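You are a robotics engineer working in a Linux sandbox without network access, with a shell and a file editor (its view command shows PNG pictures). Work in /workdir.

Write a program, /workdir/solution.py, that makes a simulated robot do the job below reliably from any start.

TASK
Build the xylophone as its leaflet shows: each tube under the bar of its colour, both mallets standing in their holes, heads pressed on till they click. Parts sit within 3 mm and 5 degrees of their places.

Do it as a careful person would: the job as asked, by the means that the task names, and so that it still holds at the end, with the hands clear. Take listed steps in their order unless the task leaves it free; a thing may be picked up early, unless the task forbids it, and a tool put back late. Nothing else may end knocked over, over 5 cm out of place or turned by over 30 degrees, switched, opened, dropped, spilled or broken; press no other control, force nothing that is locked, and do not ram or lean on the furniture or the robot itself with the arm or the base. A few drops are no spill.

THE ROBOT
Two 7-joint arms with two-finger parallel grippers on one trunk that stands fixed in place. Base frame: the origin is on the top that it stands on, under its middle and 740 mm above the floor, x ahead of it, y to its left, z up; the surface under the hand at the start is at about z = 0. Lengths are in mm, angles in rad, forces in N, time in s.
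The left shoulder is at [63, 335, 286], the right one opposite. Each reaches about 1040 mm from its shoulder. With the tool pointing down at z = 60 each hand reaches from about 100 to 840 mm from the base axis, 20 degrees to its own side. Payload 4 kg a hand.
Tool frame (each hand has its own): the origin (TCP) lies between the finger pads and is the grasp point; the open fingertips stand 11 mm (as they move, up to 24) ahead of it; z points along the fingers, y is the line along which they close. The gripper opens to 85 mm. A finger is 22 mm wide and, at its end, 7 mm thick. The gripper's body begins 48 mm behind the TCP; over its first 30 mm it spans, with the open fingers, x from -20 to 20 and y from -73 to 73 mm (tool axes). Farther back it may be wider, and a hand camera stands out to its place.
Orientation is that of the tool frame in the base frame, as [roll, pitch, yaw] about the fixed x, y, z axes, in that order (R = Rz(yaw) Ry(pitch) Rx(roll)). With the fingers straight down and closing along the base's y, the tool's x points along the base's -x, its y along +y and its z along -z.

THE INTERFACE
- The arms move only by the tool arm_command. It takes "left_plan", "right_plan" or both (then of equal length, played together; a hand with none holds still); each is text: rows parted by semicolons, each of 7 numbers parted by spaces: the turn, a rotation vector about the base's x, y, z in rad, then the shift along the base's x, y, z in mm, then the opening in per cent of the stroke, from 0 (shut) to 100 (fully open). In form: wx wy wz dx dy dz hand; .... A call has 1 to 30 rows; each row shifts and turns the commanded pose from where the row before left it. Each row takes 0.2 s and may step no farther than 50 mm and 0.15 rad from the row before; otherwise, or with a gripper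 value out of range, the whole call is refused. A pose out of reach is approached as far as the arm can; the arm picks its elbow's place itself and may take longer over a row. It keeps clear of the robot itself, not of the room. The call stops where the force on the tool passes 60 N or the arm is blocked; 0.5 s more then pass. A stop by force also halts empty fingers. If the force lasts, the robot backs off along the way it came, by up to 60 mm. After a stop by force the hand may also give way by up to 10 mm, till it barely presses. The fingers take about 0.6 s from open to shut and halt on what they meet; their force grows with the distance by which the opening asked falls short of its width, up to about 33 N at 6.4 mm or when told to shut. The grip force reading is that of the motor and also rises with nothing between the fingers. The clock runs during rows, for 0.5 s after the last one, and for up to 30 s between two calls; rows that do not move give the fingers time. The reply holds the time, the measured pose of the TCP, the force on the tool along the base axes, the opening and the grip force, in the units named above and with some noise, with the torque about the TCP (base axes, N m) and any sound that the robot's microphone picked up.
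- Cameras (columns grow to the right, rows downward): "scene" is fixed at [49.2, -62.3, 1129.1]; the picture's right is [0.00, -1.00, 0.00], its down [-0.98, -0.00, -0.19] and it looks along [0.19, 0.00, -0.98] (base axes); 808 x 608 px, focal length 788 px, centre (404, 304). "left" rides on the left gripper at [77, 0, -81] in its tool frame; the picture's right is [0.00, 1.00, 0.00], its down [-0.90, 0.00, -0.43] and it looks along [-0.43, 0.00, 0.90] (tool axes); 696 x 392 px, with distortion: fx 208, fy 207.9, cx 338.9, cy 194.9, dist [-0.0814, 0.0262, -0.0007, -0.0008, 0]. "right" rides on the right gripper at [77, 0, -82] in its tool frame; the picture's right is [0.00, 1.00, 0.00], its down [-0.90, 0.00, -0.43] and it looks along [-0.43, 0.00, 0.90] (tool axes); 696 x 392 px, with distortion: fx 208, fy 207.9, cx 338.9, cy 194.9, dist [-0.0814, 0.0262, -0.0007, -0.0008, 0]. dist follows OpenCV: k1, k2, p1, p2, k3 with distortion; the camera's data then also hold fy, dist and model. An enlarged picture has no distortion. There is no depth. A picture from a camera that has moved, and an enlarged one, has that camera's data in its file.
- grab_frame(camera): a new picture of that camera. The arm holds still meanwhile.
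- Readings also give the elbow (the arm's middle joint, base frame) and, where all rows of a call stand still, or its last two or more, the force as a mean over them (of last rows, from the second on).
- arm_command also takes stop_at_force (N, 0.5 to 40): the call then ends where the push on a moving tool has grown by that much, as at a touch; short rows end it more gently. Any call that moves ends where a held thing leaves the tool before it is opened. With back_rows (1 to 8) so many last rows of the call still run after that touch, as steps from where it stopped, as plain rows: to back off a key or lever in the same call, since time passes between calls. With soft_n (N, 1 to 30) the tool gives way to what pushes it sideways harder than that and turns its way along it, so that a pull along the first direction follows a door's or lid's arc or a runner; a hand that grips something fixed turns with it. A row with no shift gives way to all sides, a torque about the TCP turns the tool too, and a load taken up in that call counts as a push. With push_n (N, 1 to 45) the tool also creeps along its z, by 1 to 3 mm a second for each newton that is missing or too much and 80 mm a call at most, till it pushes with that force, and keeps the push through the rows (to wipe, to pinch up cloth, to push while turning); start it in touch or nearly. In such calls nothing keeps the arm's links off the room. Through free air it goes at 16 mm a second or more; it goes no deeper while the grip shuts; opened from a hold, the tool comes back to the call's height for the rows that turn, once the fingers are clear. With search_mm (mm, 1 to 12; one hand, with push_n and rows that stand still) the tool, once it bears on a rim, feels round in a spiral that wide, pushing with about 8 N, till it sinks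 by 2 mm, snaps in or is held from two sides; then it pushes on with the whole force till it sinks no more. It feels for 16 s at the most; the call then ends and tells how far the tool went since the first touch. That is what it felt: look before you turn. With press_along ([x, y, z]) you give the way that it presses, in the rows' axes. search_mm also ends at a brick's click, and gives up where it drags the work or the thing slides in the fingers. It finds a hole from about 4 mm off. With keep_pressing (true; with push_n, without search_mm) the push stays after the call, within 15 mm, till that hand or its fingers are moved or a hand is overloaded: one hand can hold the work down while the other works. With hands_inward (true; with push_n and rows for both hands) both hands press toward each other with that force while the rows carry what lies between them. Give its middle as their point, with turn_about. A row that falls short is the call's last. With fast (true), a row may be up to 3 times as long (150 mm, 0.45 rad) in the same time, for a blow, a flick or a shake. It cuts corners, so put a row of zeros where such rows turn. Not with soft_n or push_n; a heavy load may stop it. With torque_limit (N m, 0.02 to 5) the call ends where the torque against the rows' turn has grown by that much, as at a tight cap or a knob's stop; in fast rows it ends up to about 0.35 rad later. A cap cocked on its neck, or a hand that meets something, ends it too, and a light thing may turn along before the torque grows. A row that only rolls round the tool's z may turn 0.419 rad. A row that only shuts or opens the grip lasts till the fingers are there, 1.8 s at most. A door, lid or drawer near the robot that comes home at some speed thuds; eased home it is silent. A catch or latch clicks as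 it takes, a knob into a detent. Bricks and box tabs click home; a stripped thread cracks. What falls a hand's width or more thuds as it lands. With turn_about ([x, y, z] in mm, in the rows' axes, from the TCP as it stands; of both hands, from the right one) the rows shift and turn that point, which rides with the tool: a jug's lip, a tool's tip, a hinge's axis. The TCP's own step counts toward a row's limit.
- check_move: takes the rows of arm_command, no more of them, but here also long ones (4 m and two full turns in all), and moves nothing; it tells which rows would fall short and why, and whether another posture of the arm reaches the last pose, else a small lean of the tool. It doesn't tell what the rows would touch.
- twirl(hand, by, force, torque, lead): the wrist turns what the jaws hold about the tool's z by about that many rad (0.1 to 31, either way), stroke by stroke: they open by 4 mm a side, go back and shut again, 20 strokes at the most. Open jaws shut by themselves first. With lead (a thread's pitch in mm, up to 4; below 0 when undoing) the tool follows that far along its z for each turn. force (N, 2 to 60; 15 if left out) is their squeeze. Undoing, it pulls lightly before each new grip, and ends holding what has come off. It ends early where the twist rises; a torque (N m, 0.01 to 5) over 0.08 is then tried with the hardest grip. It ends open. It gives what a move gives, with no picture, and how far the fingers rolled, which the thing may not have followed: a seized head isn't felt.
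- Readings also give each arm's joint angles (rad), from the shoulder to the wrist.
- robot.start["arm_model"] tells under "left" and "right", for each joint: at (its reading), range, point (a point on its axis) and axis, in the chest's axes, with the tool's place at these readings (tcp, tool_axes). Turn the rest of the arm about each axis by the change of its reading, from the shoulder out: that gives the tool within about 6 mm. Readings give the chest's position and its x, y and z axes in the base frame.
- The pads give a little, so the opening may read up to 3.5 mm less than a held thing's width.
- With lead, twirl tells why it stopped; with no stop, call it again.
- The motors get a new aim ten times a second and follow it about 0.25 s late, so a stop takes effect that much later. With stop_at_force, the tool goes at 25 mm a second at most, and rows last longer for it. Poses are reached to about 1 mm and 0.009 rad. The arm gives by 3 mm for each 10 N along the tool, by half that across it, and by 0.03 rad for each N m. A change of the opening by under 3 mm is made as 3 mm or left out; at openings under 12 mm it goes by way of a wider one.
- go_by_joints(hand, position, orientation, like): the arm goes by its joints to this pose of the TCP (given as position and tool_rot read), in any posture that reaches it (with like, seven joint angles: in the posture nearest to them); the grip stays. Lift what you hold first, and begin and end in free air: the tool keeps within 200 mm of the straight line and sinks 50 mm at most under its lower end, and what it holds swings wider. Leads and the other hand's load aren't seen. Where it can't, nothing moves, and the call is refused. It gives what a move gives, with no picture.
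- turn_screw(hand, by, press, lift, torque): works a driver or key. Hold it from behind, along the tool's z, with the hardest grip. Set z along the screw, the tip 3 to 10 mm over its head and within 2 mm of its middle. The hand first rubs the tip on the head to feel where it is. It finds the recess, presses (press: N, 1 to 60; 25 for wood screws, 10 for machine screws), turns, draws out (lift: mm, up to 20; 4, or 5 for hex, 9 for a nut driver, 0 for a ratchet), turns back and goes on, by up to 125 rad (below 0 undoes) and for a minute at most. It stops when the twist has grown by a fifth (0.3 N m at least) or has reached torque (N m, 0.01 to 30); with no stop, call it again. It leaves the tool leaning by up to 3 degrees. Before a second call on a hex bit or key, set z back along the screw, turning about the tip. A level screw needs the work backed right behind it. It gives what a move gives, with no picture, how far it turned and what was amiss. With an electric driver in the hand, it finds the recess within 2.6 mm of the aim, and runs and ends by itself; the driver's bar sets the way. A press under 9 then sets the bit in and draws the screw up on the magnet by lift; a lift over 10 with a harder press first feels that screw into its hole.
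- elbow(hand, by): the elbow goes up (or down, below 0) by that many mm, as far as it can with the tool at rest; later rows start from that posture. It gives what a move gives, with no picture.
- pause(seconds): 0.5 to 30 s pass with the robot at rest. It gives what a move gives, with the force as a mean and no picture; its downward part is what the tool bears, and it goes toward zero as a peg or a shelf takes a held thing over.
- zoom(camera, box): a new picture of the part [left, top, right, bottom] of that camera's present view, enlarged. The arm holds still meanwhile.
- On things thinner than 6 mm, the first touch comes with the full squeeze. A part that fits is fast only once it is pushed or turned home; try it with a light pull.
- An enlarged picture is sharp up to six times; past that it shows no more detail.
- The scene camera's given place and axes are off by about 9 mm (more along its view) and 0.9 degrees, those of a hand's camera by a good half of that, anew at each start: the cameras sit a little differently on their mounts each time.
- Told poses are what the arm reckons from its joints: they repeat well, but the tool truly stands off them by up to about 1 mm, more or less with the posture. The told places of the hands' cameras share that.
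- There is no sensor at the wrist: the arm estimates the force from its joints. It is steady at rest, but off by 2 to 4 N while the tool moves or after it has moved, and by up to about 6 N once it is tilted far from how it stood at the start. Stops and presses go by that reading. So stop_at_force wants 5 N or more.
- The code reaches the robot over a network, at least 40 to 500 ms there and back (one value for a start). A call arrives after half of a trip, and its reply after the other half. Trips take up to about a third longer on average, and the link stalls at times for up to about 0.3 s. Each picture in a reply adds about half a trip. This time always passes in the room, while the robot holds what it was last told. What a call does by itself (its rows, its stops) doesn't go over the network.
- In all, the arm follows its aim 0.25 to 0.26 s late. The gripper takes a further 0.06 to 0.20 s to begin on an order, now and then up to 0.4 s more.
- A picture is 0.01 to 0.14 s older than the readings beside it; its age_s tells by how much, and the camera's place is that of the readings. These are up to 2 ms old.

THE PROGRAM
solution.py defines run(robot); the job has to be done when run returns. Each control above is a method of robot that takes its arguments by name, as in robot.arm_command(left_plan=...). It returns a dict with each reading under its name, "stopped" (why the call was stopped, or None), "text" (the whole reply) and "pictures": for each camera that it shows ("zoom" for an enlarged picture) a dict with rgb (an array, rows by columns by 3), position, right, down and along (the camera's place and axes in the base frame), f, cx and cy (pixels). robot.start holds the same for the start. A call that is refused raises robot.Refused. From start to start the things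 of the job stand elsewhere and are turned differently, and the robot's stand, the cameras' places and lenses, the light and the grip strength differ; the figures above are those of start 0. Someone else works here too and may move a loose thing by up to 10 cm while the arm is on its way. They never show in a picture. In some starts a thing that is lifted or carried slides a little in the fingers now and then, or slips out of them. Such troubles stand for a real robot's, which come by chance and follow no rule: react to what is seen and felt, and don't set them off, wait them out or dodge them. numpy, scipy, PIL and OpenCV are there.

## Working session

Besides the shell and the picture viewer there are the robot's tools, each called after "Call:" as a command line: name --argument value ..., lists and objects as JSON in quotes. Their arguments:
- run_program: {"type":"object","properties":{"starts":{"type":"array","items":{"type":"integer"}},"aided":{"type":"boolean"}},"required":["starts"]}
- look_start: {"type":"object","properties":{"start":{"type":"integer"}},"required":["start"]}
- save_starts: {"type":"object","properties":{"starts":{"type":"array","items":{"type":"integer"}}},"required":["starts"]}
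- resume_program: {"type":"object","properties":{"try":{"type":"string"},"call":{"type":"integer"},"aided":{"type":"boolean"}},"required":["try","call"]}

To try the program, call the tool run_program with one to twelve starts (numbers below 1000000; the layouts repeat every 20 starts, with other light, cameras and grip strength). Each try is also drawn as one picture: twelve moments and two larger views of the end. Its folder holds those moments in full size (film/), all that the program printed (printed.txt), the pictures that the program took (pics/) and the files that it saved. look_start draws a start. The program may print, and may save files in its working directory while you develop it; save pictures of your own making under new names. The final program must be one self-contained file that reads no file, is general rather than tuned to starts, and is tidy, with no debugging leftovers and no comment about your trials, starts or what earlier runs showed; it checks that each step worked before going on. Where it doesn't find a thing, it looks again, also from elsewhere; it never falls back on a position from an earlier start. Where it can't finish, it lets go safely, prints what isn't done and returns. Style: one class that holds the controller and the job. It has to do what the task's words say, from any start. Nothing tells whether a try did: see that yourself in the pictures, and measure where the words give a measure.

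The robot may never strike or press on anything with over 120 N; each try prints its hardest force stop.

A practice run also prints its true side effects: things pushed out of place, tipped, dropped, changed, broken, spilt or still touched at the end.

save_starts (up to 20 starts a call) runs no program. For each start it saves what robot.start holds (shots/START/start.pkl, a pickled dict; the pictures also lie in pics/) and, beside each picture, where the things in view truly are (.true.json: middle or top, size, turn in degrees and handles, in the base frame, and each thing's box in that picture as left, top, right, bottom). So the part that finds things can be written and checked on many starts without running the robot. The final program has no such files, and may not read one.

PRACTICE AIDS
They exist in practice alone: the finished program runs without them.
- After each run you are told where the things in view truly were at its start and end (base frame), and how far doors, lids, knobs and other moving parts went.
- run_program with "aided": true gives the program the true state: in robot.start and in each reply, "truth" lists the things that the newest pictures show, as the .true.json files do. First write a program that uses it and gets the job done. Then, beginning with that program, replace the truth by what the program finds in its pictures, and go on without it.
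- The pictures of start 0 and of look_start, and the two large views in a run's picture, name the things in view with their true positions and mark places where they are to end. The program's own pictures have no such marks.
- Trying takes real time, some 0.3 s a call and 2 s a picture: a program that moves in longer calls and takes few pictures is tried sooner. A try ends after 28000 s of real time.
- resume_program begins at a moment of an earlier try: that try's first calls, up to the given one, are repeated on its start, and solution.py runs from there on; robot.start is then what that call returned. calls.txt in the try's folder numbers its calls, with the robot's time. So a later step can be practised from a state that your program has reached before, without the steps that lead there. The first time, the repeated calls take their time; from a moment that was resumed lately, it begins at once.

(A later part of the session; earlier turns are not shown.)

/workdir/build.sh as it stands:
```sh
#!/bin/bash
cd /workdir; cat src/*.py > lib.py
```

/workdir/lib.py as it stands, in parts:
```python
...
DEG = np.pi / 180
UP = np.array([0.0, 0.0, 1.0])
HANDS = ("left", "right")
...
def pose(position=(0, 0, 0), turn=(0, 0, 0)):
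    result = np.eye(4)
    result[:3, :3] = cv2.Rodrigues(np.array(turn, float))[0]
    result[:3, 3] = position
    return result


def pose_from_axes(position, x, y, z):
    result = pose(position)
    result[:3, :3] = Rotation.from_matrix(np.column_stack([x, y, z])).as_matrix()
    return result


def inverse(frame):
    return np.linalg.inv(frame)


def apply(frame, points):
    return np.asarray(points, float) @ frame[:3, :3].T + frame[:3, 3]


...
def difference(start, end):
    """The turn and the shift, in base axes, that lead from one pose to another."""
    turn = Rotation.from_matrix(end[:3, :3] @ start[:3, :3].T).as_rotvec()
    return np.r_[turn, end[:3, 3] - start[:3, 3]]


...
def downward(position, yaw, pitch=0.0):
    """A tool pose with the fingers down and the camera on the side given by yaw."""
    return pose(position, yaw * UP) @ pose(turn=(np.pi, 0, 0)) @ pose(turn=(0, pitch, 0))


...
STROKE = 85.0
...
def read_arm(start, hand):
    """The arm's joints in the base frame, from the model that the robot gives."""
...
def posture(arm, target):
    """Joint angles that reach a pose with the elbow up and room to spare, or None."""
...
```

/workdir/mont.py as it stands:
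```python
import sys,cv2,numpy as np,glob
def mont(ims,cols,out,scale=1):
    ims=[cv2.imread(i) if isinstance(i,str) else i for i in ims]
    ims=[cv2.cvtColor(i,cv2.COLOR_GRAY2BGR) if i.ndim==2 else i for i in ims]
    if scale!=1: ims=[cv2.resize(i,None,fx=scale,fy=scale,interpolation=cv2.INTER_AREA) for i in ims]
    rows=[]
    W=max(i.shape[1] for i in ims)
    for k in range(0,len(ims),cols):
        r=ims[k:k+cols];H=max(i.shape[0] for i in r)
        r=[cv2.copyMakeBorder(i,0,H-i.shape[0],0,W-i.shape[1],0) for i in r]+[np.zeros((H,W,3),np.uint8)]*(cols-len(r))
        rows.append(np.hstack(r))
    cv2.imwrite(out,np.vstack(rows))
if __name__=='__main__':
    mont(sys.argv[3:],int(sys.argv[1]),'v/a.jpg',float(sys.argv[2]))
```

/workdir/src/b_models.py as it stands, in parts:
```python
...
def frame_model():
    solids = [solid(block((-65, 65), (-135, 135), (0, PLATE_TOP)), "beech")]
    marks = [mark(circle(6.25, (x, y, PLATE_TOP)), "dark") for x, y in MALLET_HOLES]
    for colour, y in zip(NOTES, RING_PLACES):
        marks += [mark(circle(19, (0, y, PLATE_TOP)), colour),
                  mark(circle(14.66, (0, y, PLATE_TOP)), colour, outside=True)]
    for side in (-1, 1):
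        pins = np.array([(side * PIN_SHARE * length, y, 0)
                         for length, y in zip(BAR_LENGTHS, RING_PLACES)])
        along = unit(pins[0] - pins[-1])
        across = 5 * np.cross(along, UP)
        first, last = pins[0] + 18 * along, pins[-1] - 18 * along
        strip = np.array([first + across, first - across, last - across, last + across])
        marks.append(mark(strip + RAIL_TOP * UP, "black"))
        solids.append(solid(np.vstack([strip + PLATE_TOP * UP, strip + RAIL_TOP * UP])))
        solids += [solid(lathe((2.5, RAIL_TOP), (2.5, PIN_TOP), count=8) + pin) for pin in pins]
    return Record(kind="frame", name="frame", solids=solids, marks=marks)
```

View /workdir/v/a.jpg

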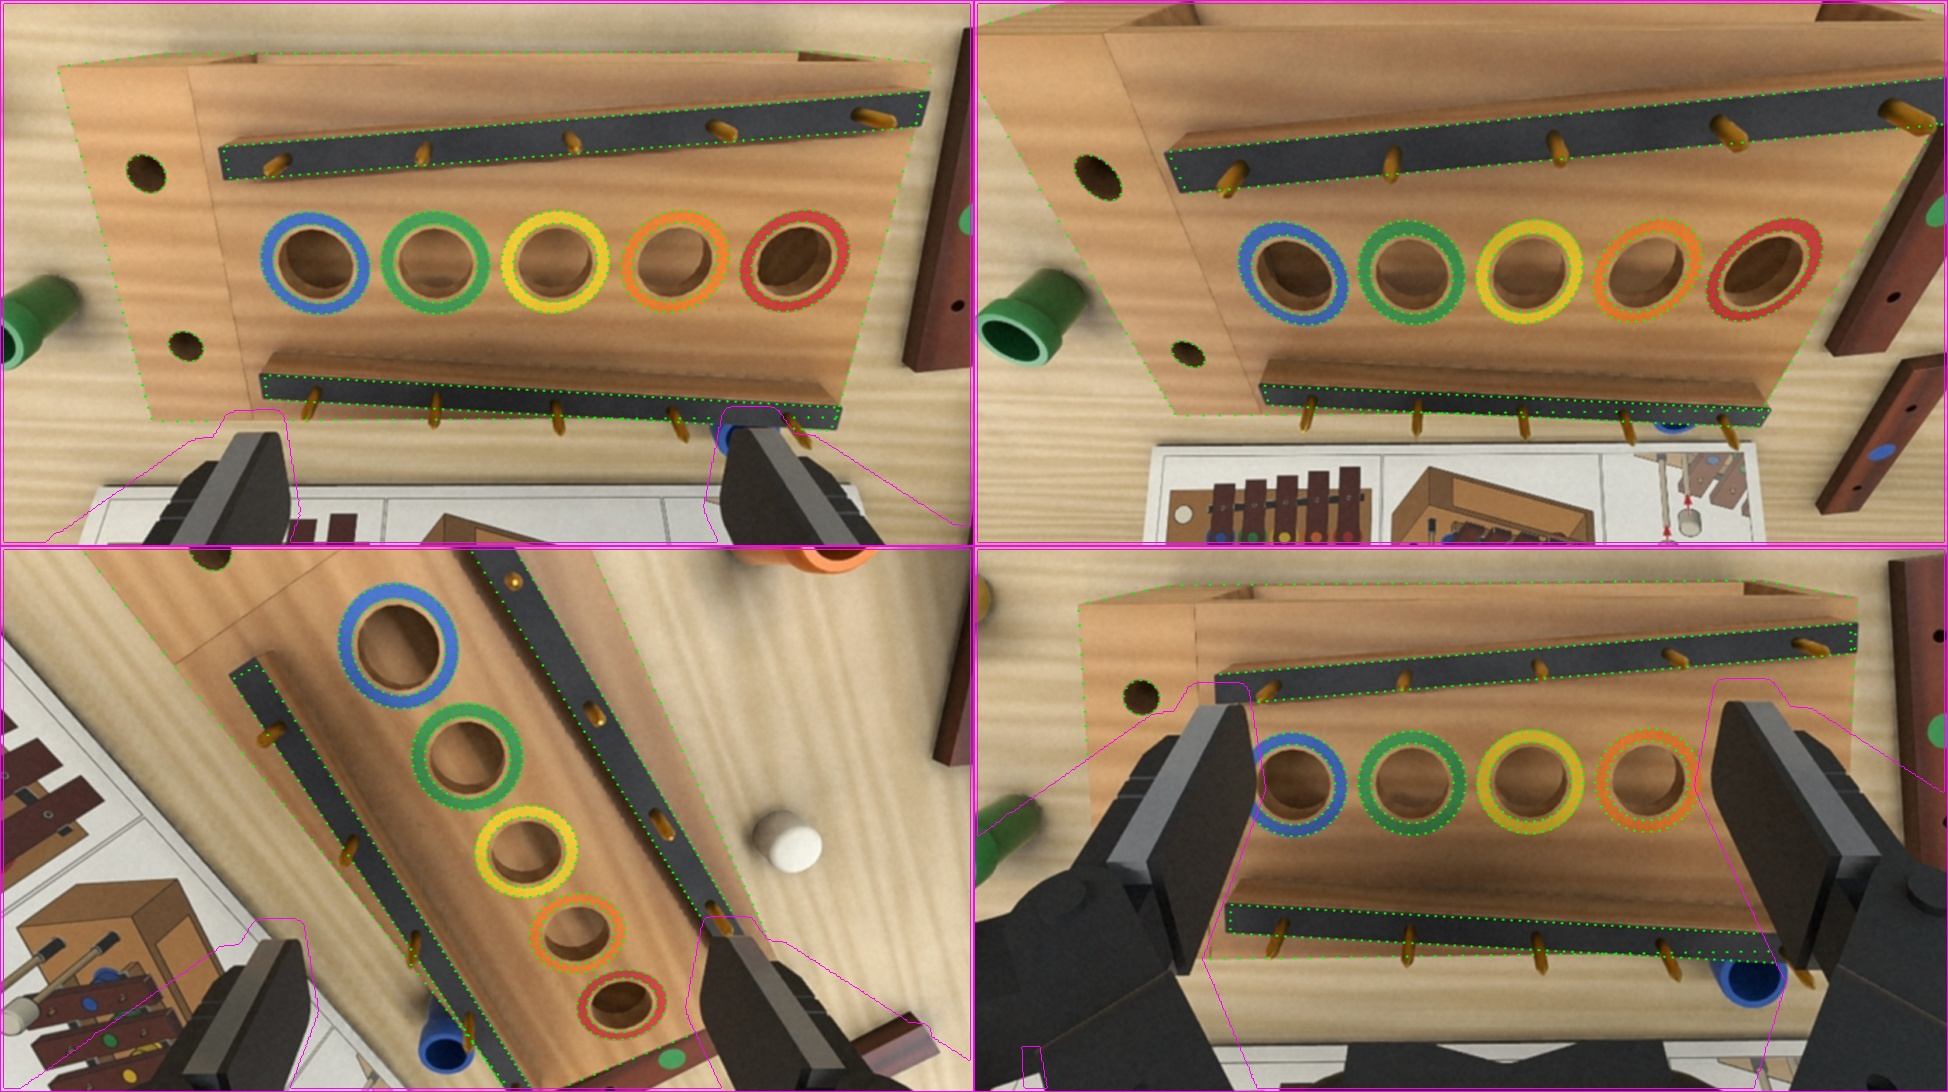

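```bash
cd /workdir && python mont.py 3 0.75 shots/{3,14,12,8,11,5}/pics/000_scene.png
```

```text
(no output)
```

View /workdir/v/a.jpg

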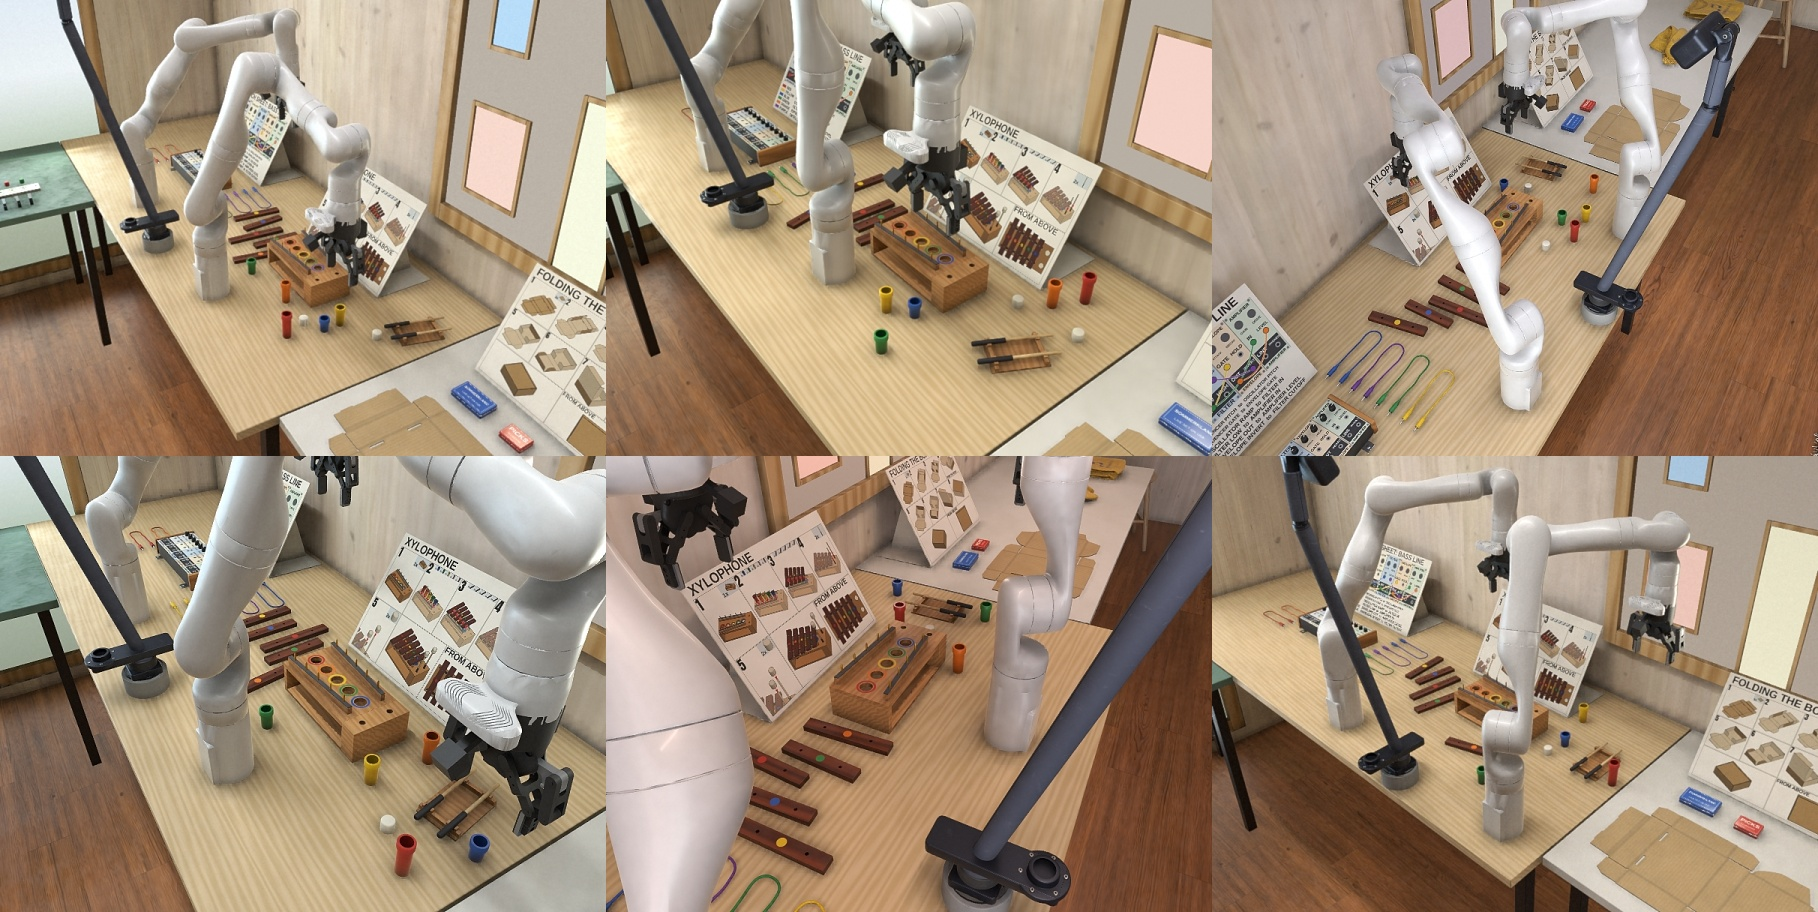

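```bash
cd /workdir && python - <<'EOF'
import re
s=open('src/b_models.py').read()
s=s.replace("across = 5 * np.cross","across = 5.5 * np.cross").replace("pins[0] + 18 * along, pins[-1] - 18 * along","pins[0] + 20 * along, pins[-1] - 20 * along")
open('src/b_models.py','w').write(s)
EOF
cat > src/e_paths.py <<'EOF'


# ---------------------------------------------------------------- ways

def tilt_and_spin(tool):
    """A tool pose's orientation as a spin about the vertical, followed by a tilt."""
    axis = np.cross(-UP, tool[:3, 2])
    tilt = axis / np.sinc(np.arccos(np.clip(-tool[2, 2], -1, 1)) / np.pi)
    upright = pose(turn=-tilt) @ tool
    return tilt, np.arctan2(upright[1, 0], upright[0, 0])


def sweep(shoulder, start, end, wrist_turn):
    """Poses from start to end on an arc round the shoulder, the last joint turning as given."""
    ends = []
    for tool in (start, end):
        x, y, z = apply(tool, (0, 0, -150)) - shoulder
        tilt, spin = tilt_and_spin(tool)
        ends.append(np.r_[np.arctan2(y, x), np.hypot(x, y), z, spin, tilt])
    change = ends[1] - ends[0]
    change[3] += 2 * np.pi * np.round((change[0] - wrist_turn - change[3]) / (2 * np.pi))
    length = np.hypot(change[0] * max(ends[0][1], ends[1][1]), change[1])
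    count = int(min(max(length / 45, np.linalg.norm(change[3:]) / 0.27), 24)) + 1
    poses = []
    for heading, radius, z, spin, *tilt in np.linspace(ends[0], ends[0] + change, count + 1):
        middle = shoulder + (radius * np.cos(heading), radius * np.sin(heading), z)
        poses.append(pose(middle, tilt) @ downward((0, 0, 0), spin) @ pose((0, 0, 150)))
    return poses


def plan_rows(poses, gap, stride=46.0, turn=0.14):
    """The rows of an arm plan that leads through these poses in steps no longer than given."""
    rows = []
    for start, end in zip(poses, poses[1:]):
        step = difference(start, end)
        count = int(max(np.linalg.norm(step[:3]) / turn, np.linalg.norm(step[3:]) / stride)) + 1
        numbers = np.r_[step / count, np.clip(100 * gap / STROKE, 0, 100)]
        rows += [" ".join(f"{number:.5f}" for number in numbers)] * count
    return rows


def zoom_box(lens, tool, points):
    """The box in a hand camera's picture that holds these points."""
    seen = apply(inverse(tool @ lens.mount @ lens.correction), points)
    slopes = seen[:, :2] / np.maximum(seen[:, 2:], 0.5 * np.linalg.norm(seen, axis=1)[:, None])
    squares = (slopes ** 2).sum(axis=1, keepdims=True)
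    pixels = lens.middle + lens.focal * slopes * (1 + lens.bend[0] * squares
                                                  + lens.bend[1] * squares ** 2)
    low, high = pixels.min(axis=0), pixels.max(axis=0)
    half = lens.size / 2 * np.clip(((high - low) / lens.size).max(), 0.18, 0.6)
    middle = np.clip((low + high) / 2, half + 2, lens.size - half - 2)
    return np.r_[middle - half, middle + half].astype(int).tolist()
EOF
cat > collect.py <<'EOF'
import pickle,time
class C:
    def __init__(self, robot):
        self.robot, self.state = robot, dict(robot.start)
        self.arms = {hand: read_arm(robot.start, hand) for hand in HANDS}
        self.lenses = {}
        for hand in HANDS:
            p=robot.start['pictures'][hand]
            self.lenses[hand]=Record(mount=inverse(self.tool(hand))@pose_from_axes(p['position'],p['right'],p['down'],p['along']),correction=np.eye(4),cast=(0,0),focal=p['f'],middle=np.array([p['cx'],p['cy']]),bend=p['dist'],size=np.array(p['rgb'].shape[1::-1]))
        self.shots=[]
    def tool(self,h): return pose(self.state[h+'_position'],Rotation.from_euler('xyz',self.state[h+'_tool_rot']).as_rotvec())
    def move(self,h,*poses,gap=85):
        rows=plan_rows([self.tool(h),*poses,poses[-1]],gap)
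        for i in range(0,len(rows),30): self.state.update(self.robot.arm_command(**{h+'_plan':';'.join(rows[i:i+30])}))
    def joints(self,h,T):
        self.state.update(self.robot.go_by_joints(hand=h,position=T[:3,3].tolist(),orientation=Rotation.from_matrix(T[:3,:3]).as_euler('xyz').tolist(),like=posture(self.arms[h],T).tolist()))
    def travel(self,h,T):
        q=posture(self.arms[h],T)
        if q is None: print('no posture',h,T[:3,3]);return False
        way=sweep(self.arms[h].points[1],self.tool(h),T,q[6]-self.state[h+'_joint angles'][6])
        self.move(h,*way[1:]);d=difference(self.tool(h),T)
        if np.abs(d[3:]).max()>2.5 or np.abs(q-self.state[h+'_joint angles']).max()>.8: print('travel',h,d.round(3),q.round(2),self.state[h+'_joint angles'],self.state['stopped'])
        return True
    def photo(self,h,tag,box):
        z=self.robot.zoom(camera=h,box=box)['pictures']['zoom'];self.shots.append((h,tag,z,self.state[h+'_finger_gap']))
def run(robot):
    c=C(robot);t0=time.time()
    for h in HANDS:
        T=c.tool(h);T[2,3]=410;T[0,3]=min(T[0,3],420);c.move(h,T)
    park={h:downward((150,s*650,400),s*1.3) for h,s in zip(HANDS,(1,-1))}
    for h in HANDS: c.joints(h,park[h])
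    fy=FRAMES[round(robot.start['left_position'][0],0)] if 0 else None
    for h,ys in (('left',(380,60)),('right',(-620,-280))):
        for k,y in enumerate(ys):
            for x,p in ((330,12),(400,-15))[::1-2*k]:
                c.travel(h,downward((x,y,390),0,-p*DEG));c.photo(h,'survey',[179,28,499,208])
        if h=='left': c.travel(h,park[h])
    pickle.dump(({k:v for k,v in robot.start.items() if k!='pictures'},c.lenses,c.shots),open('shots.pkl','wb'))
    print(c.state['clock'],time.time()-t0)
EOF
./build.sh; python - <<'EOF'
from lib import *
print(downward((0,0,0),0,.3).round(2))
T=downward((300,100,50),2.0,.6);t,s=tilt_and_spin(T);print(np.abs(pose(T[:3,3],t)@downward((0,0,0),s)-T).max())
EOF
cat lib.py collect.py > solution.py
```

```text
[[ 0.96  0.    0.3   0.  ]
 [ 0.   -1.   -0.    0.  ]
 [ 0.3   0.   -0.96  0.  ]
 [ 0.    0.    0.    1.  ]]
1.1102230246251565e-16
```

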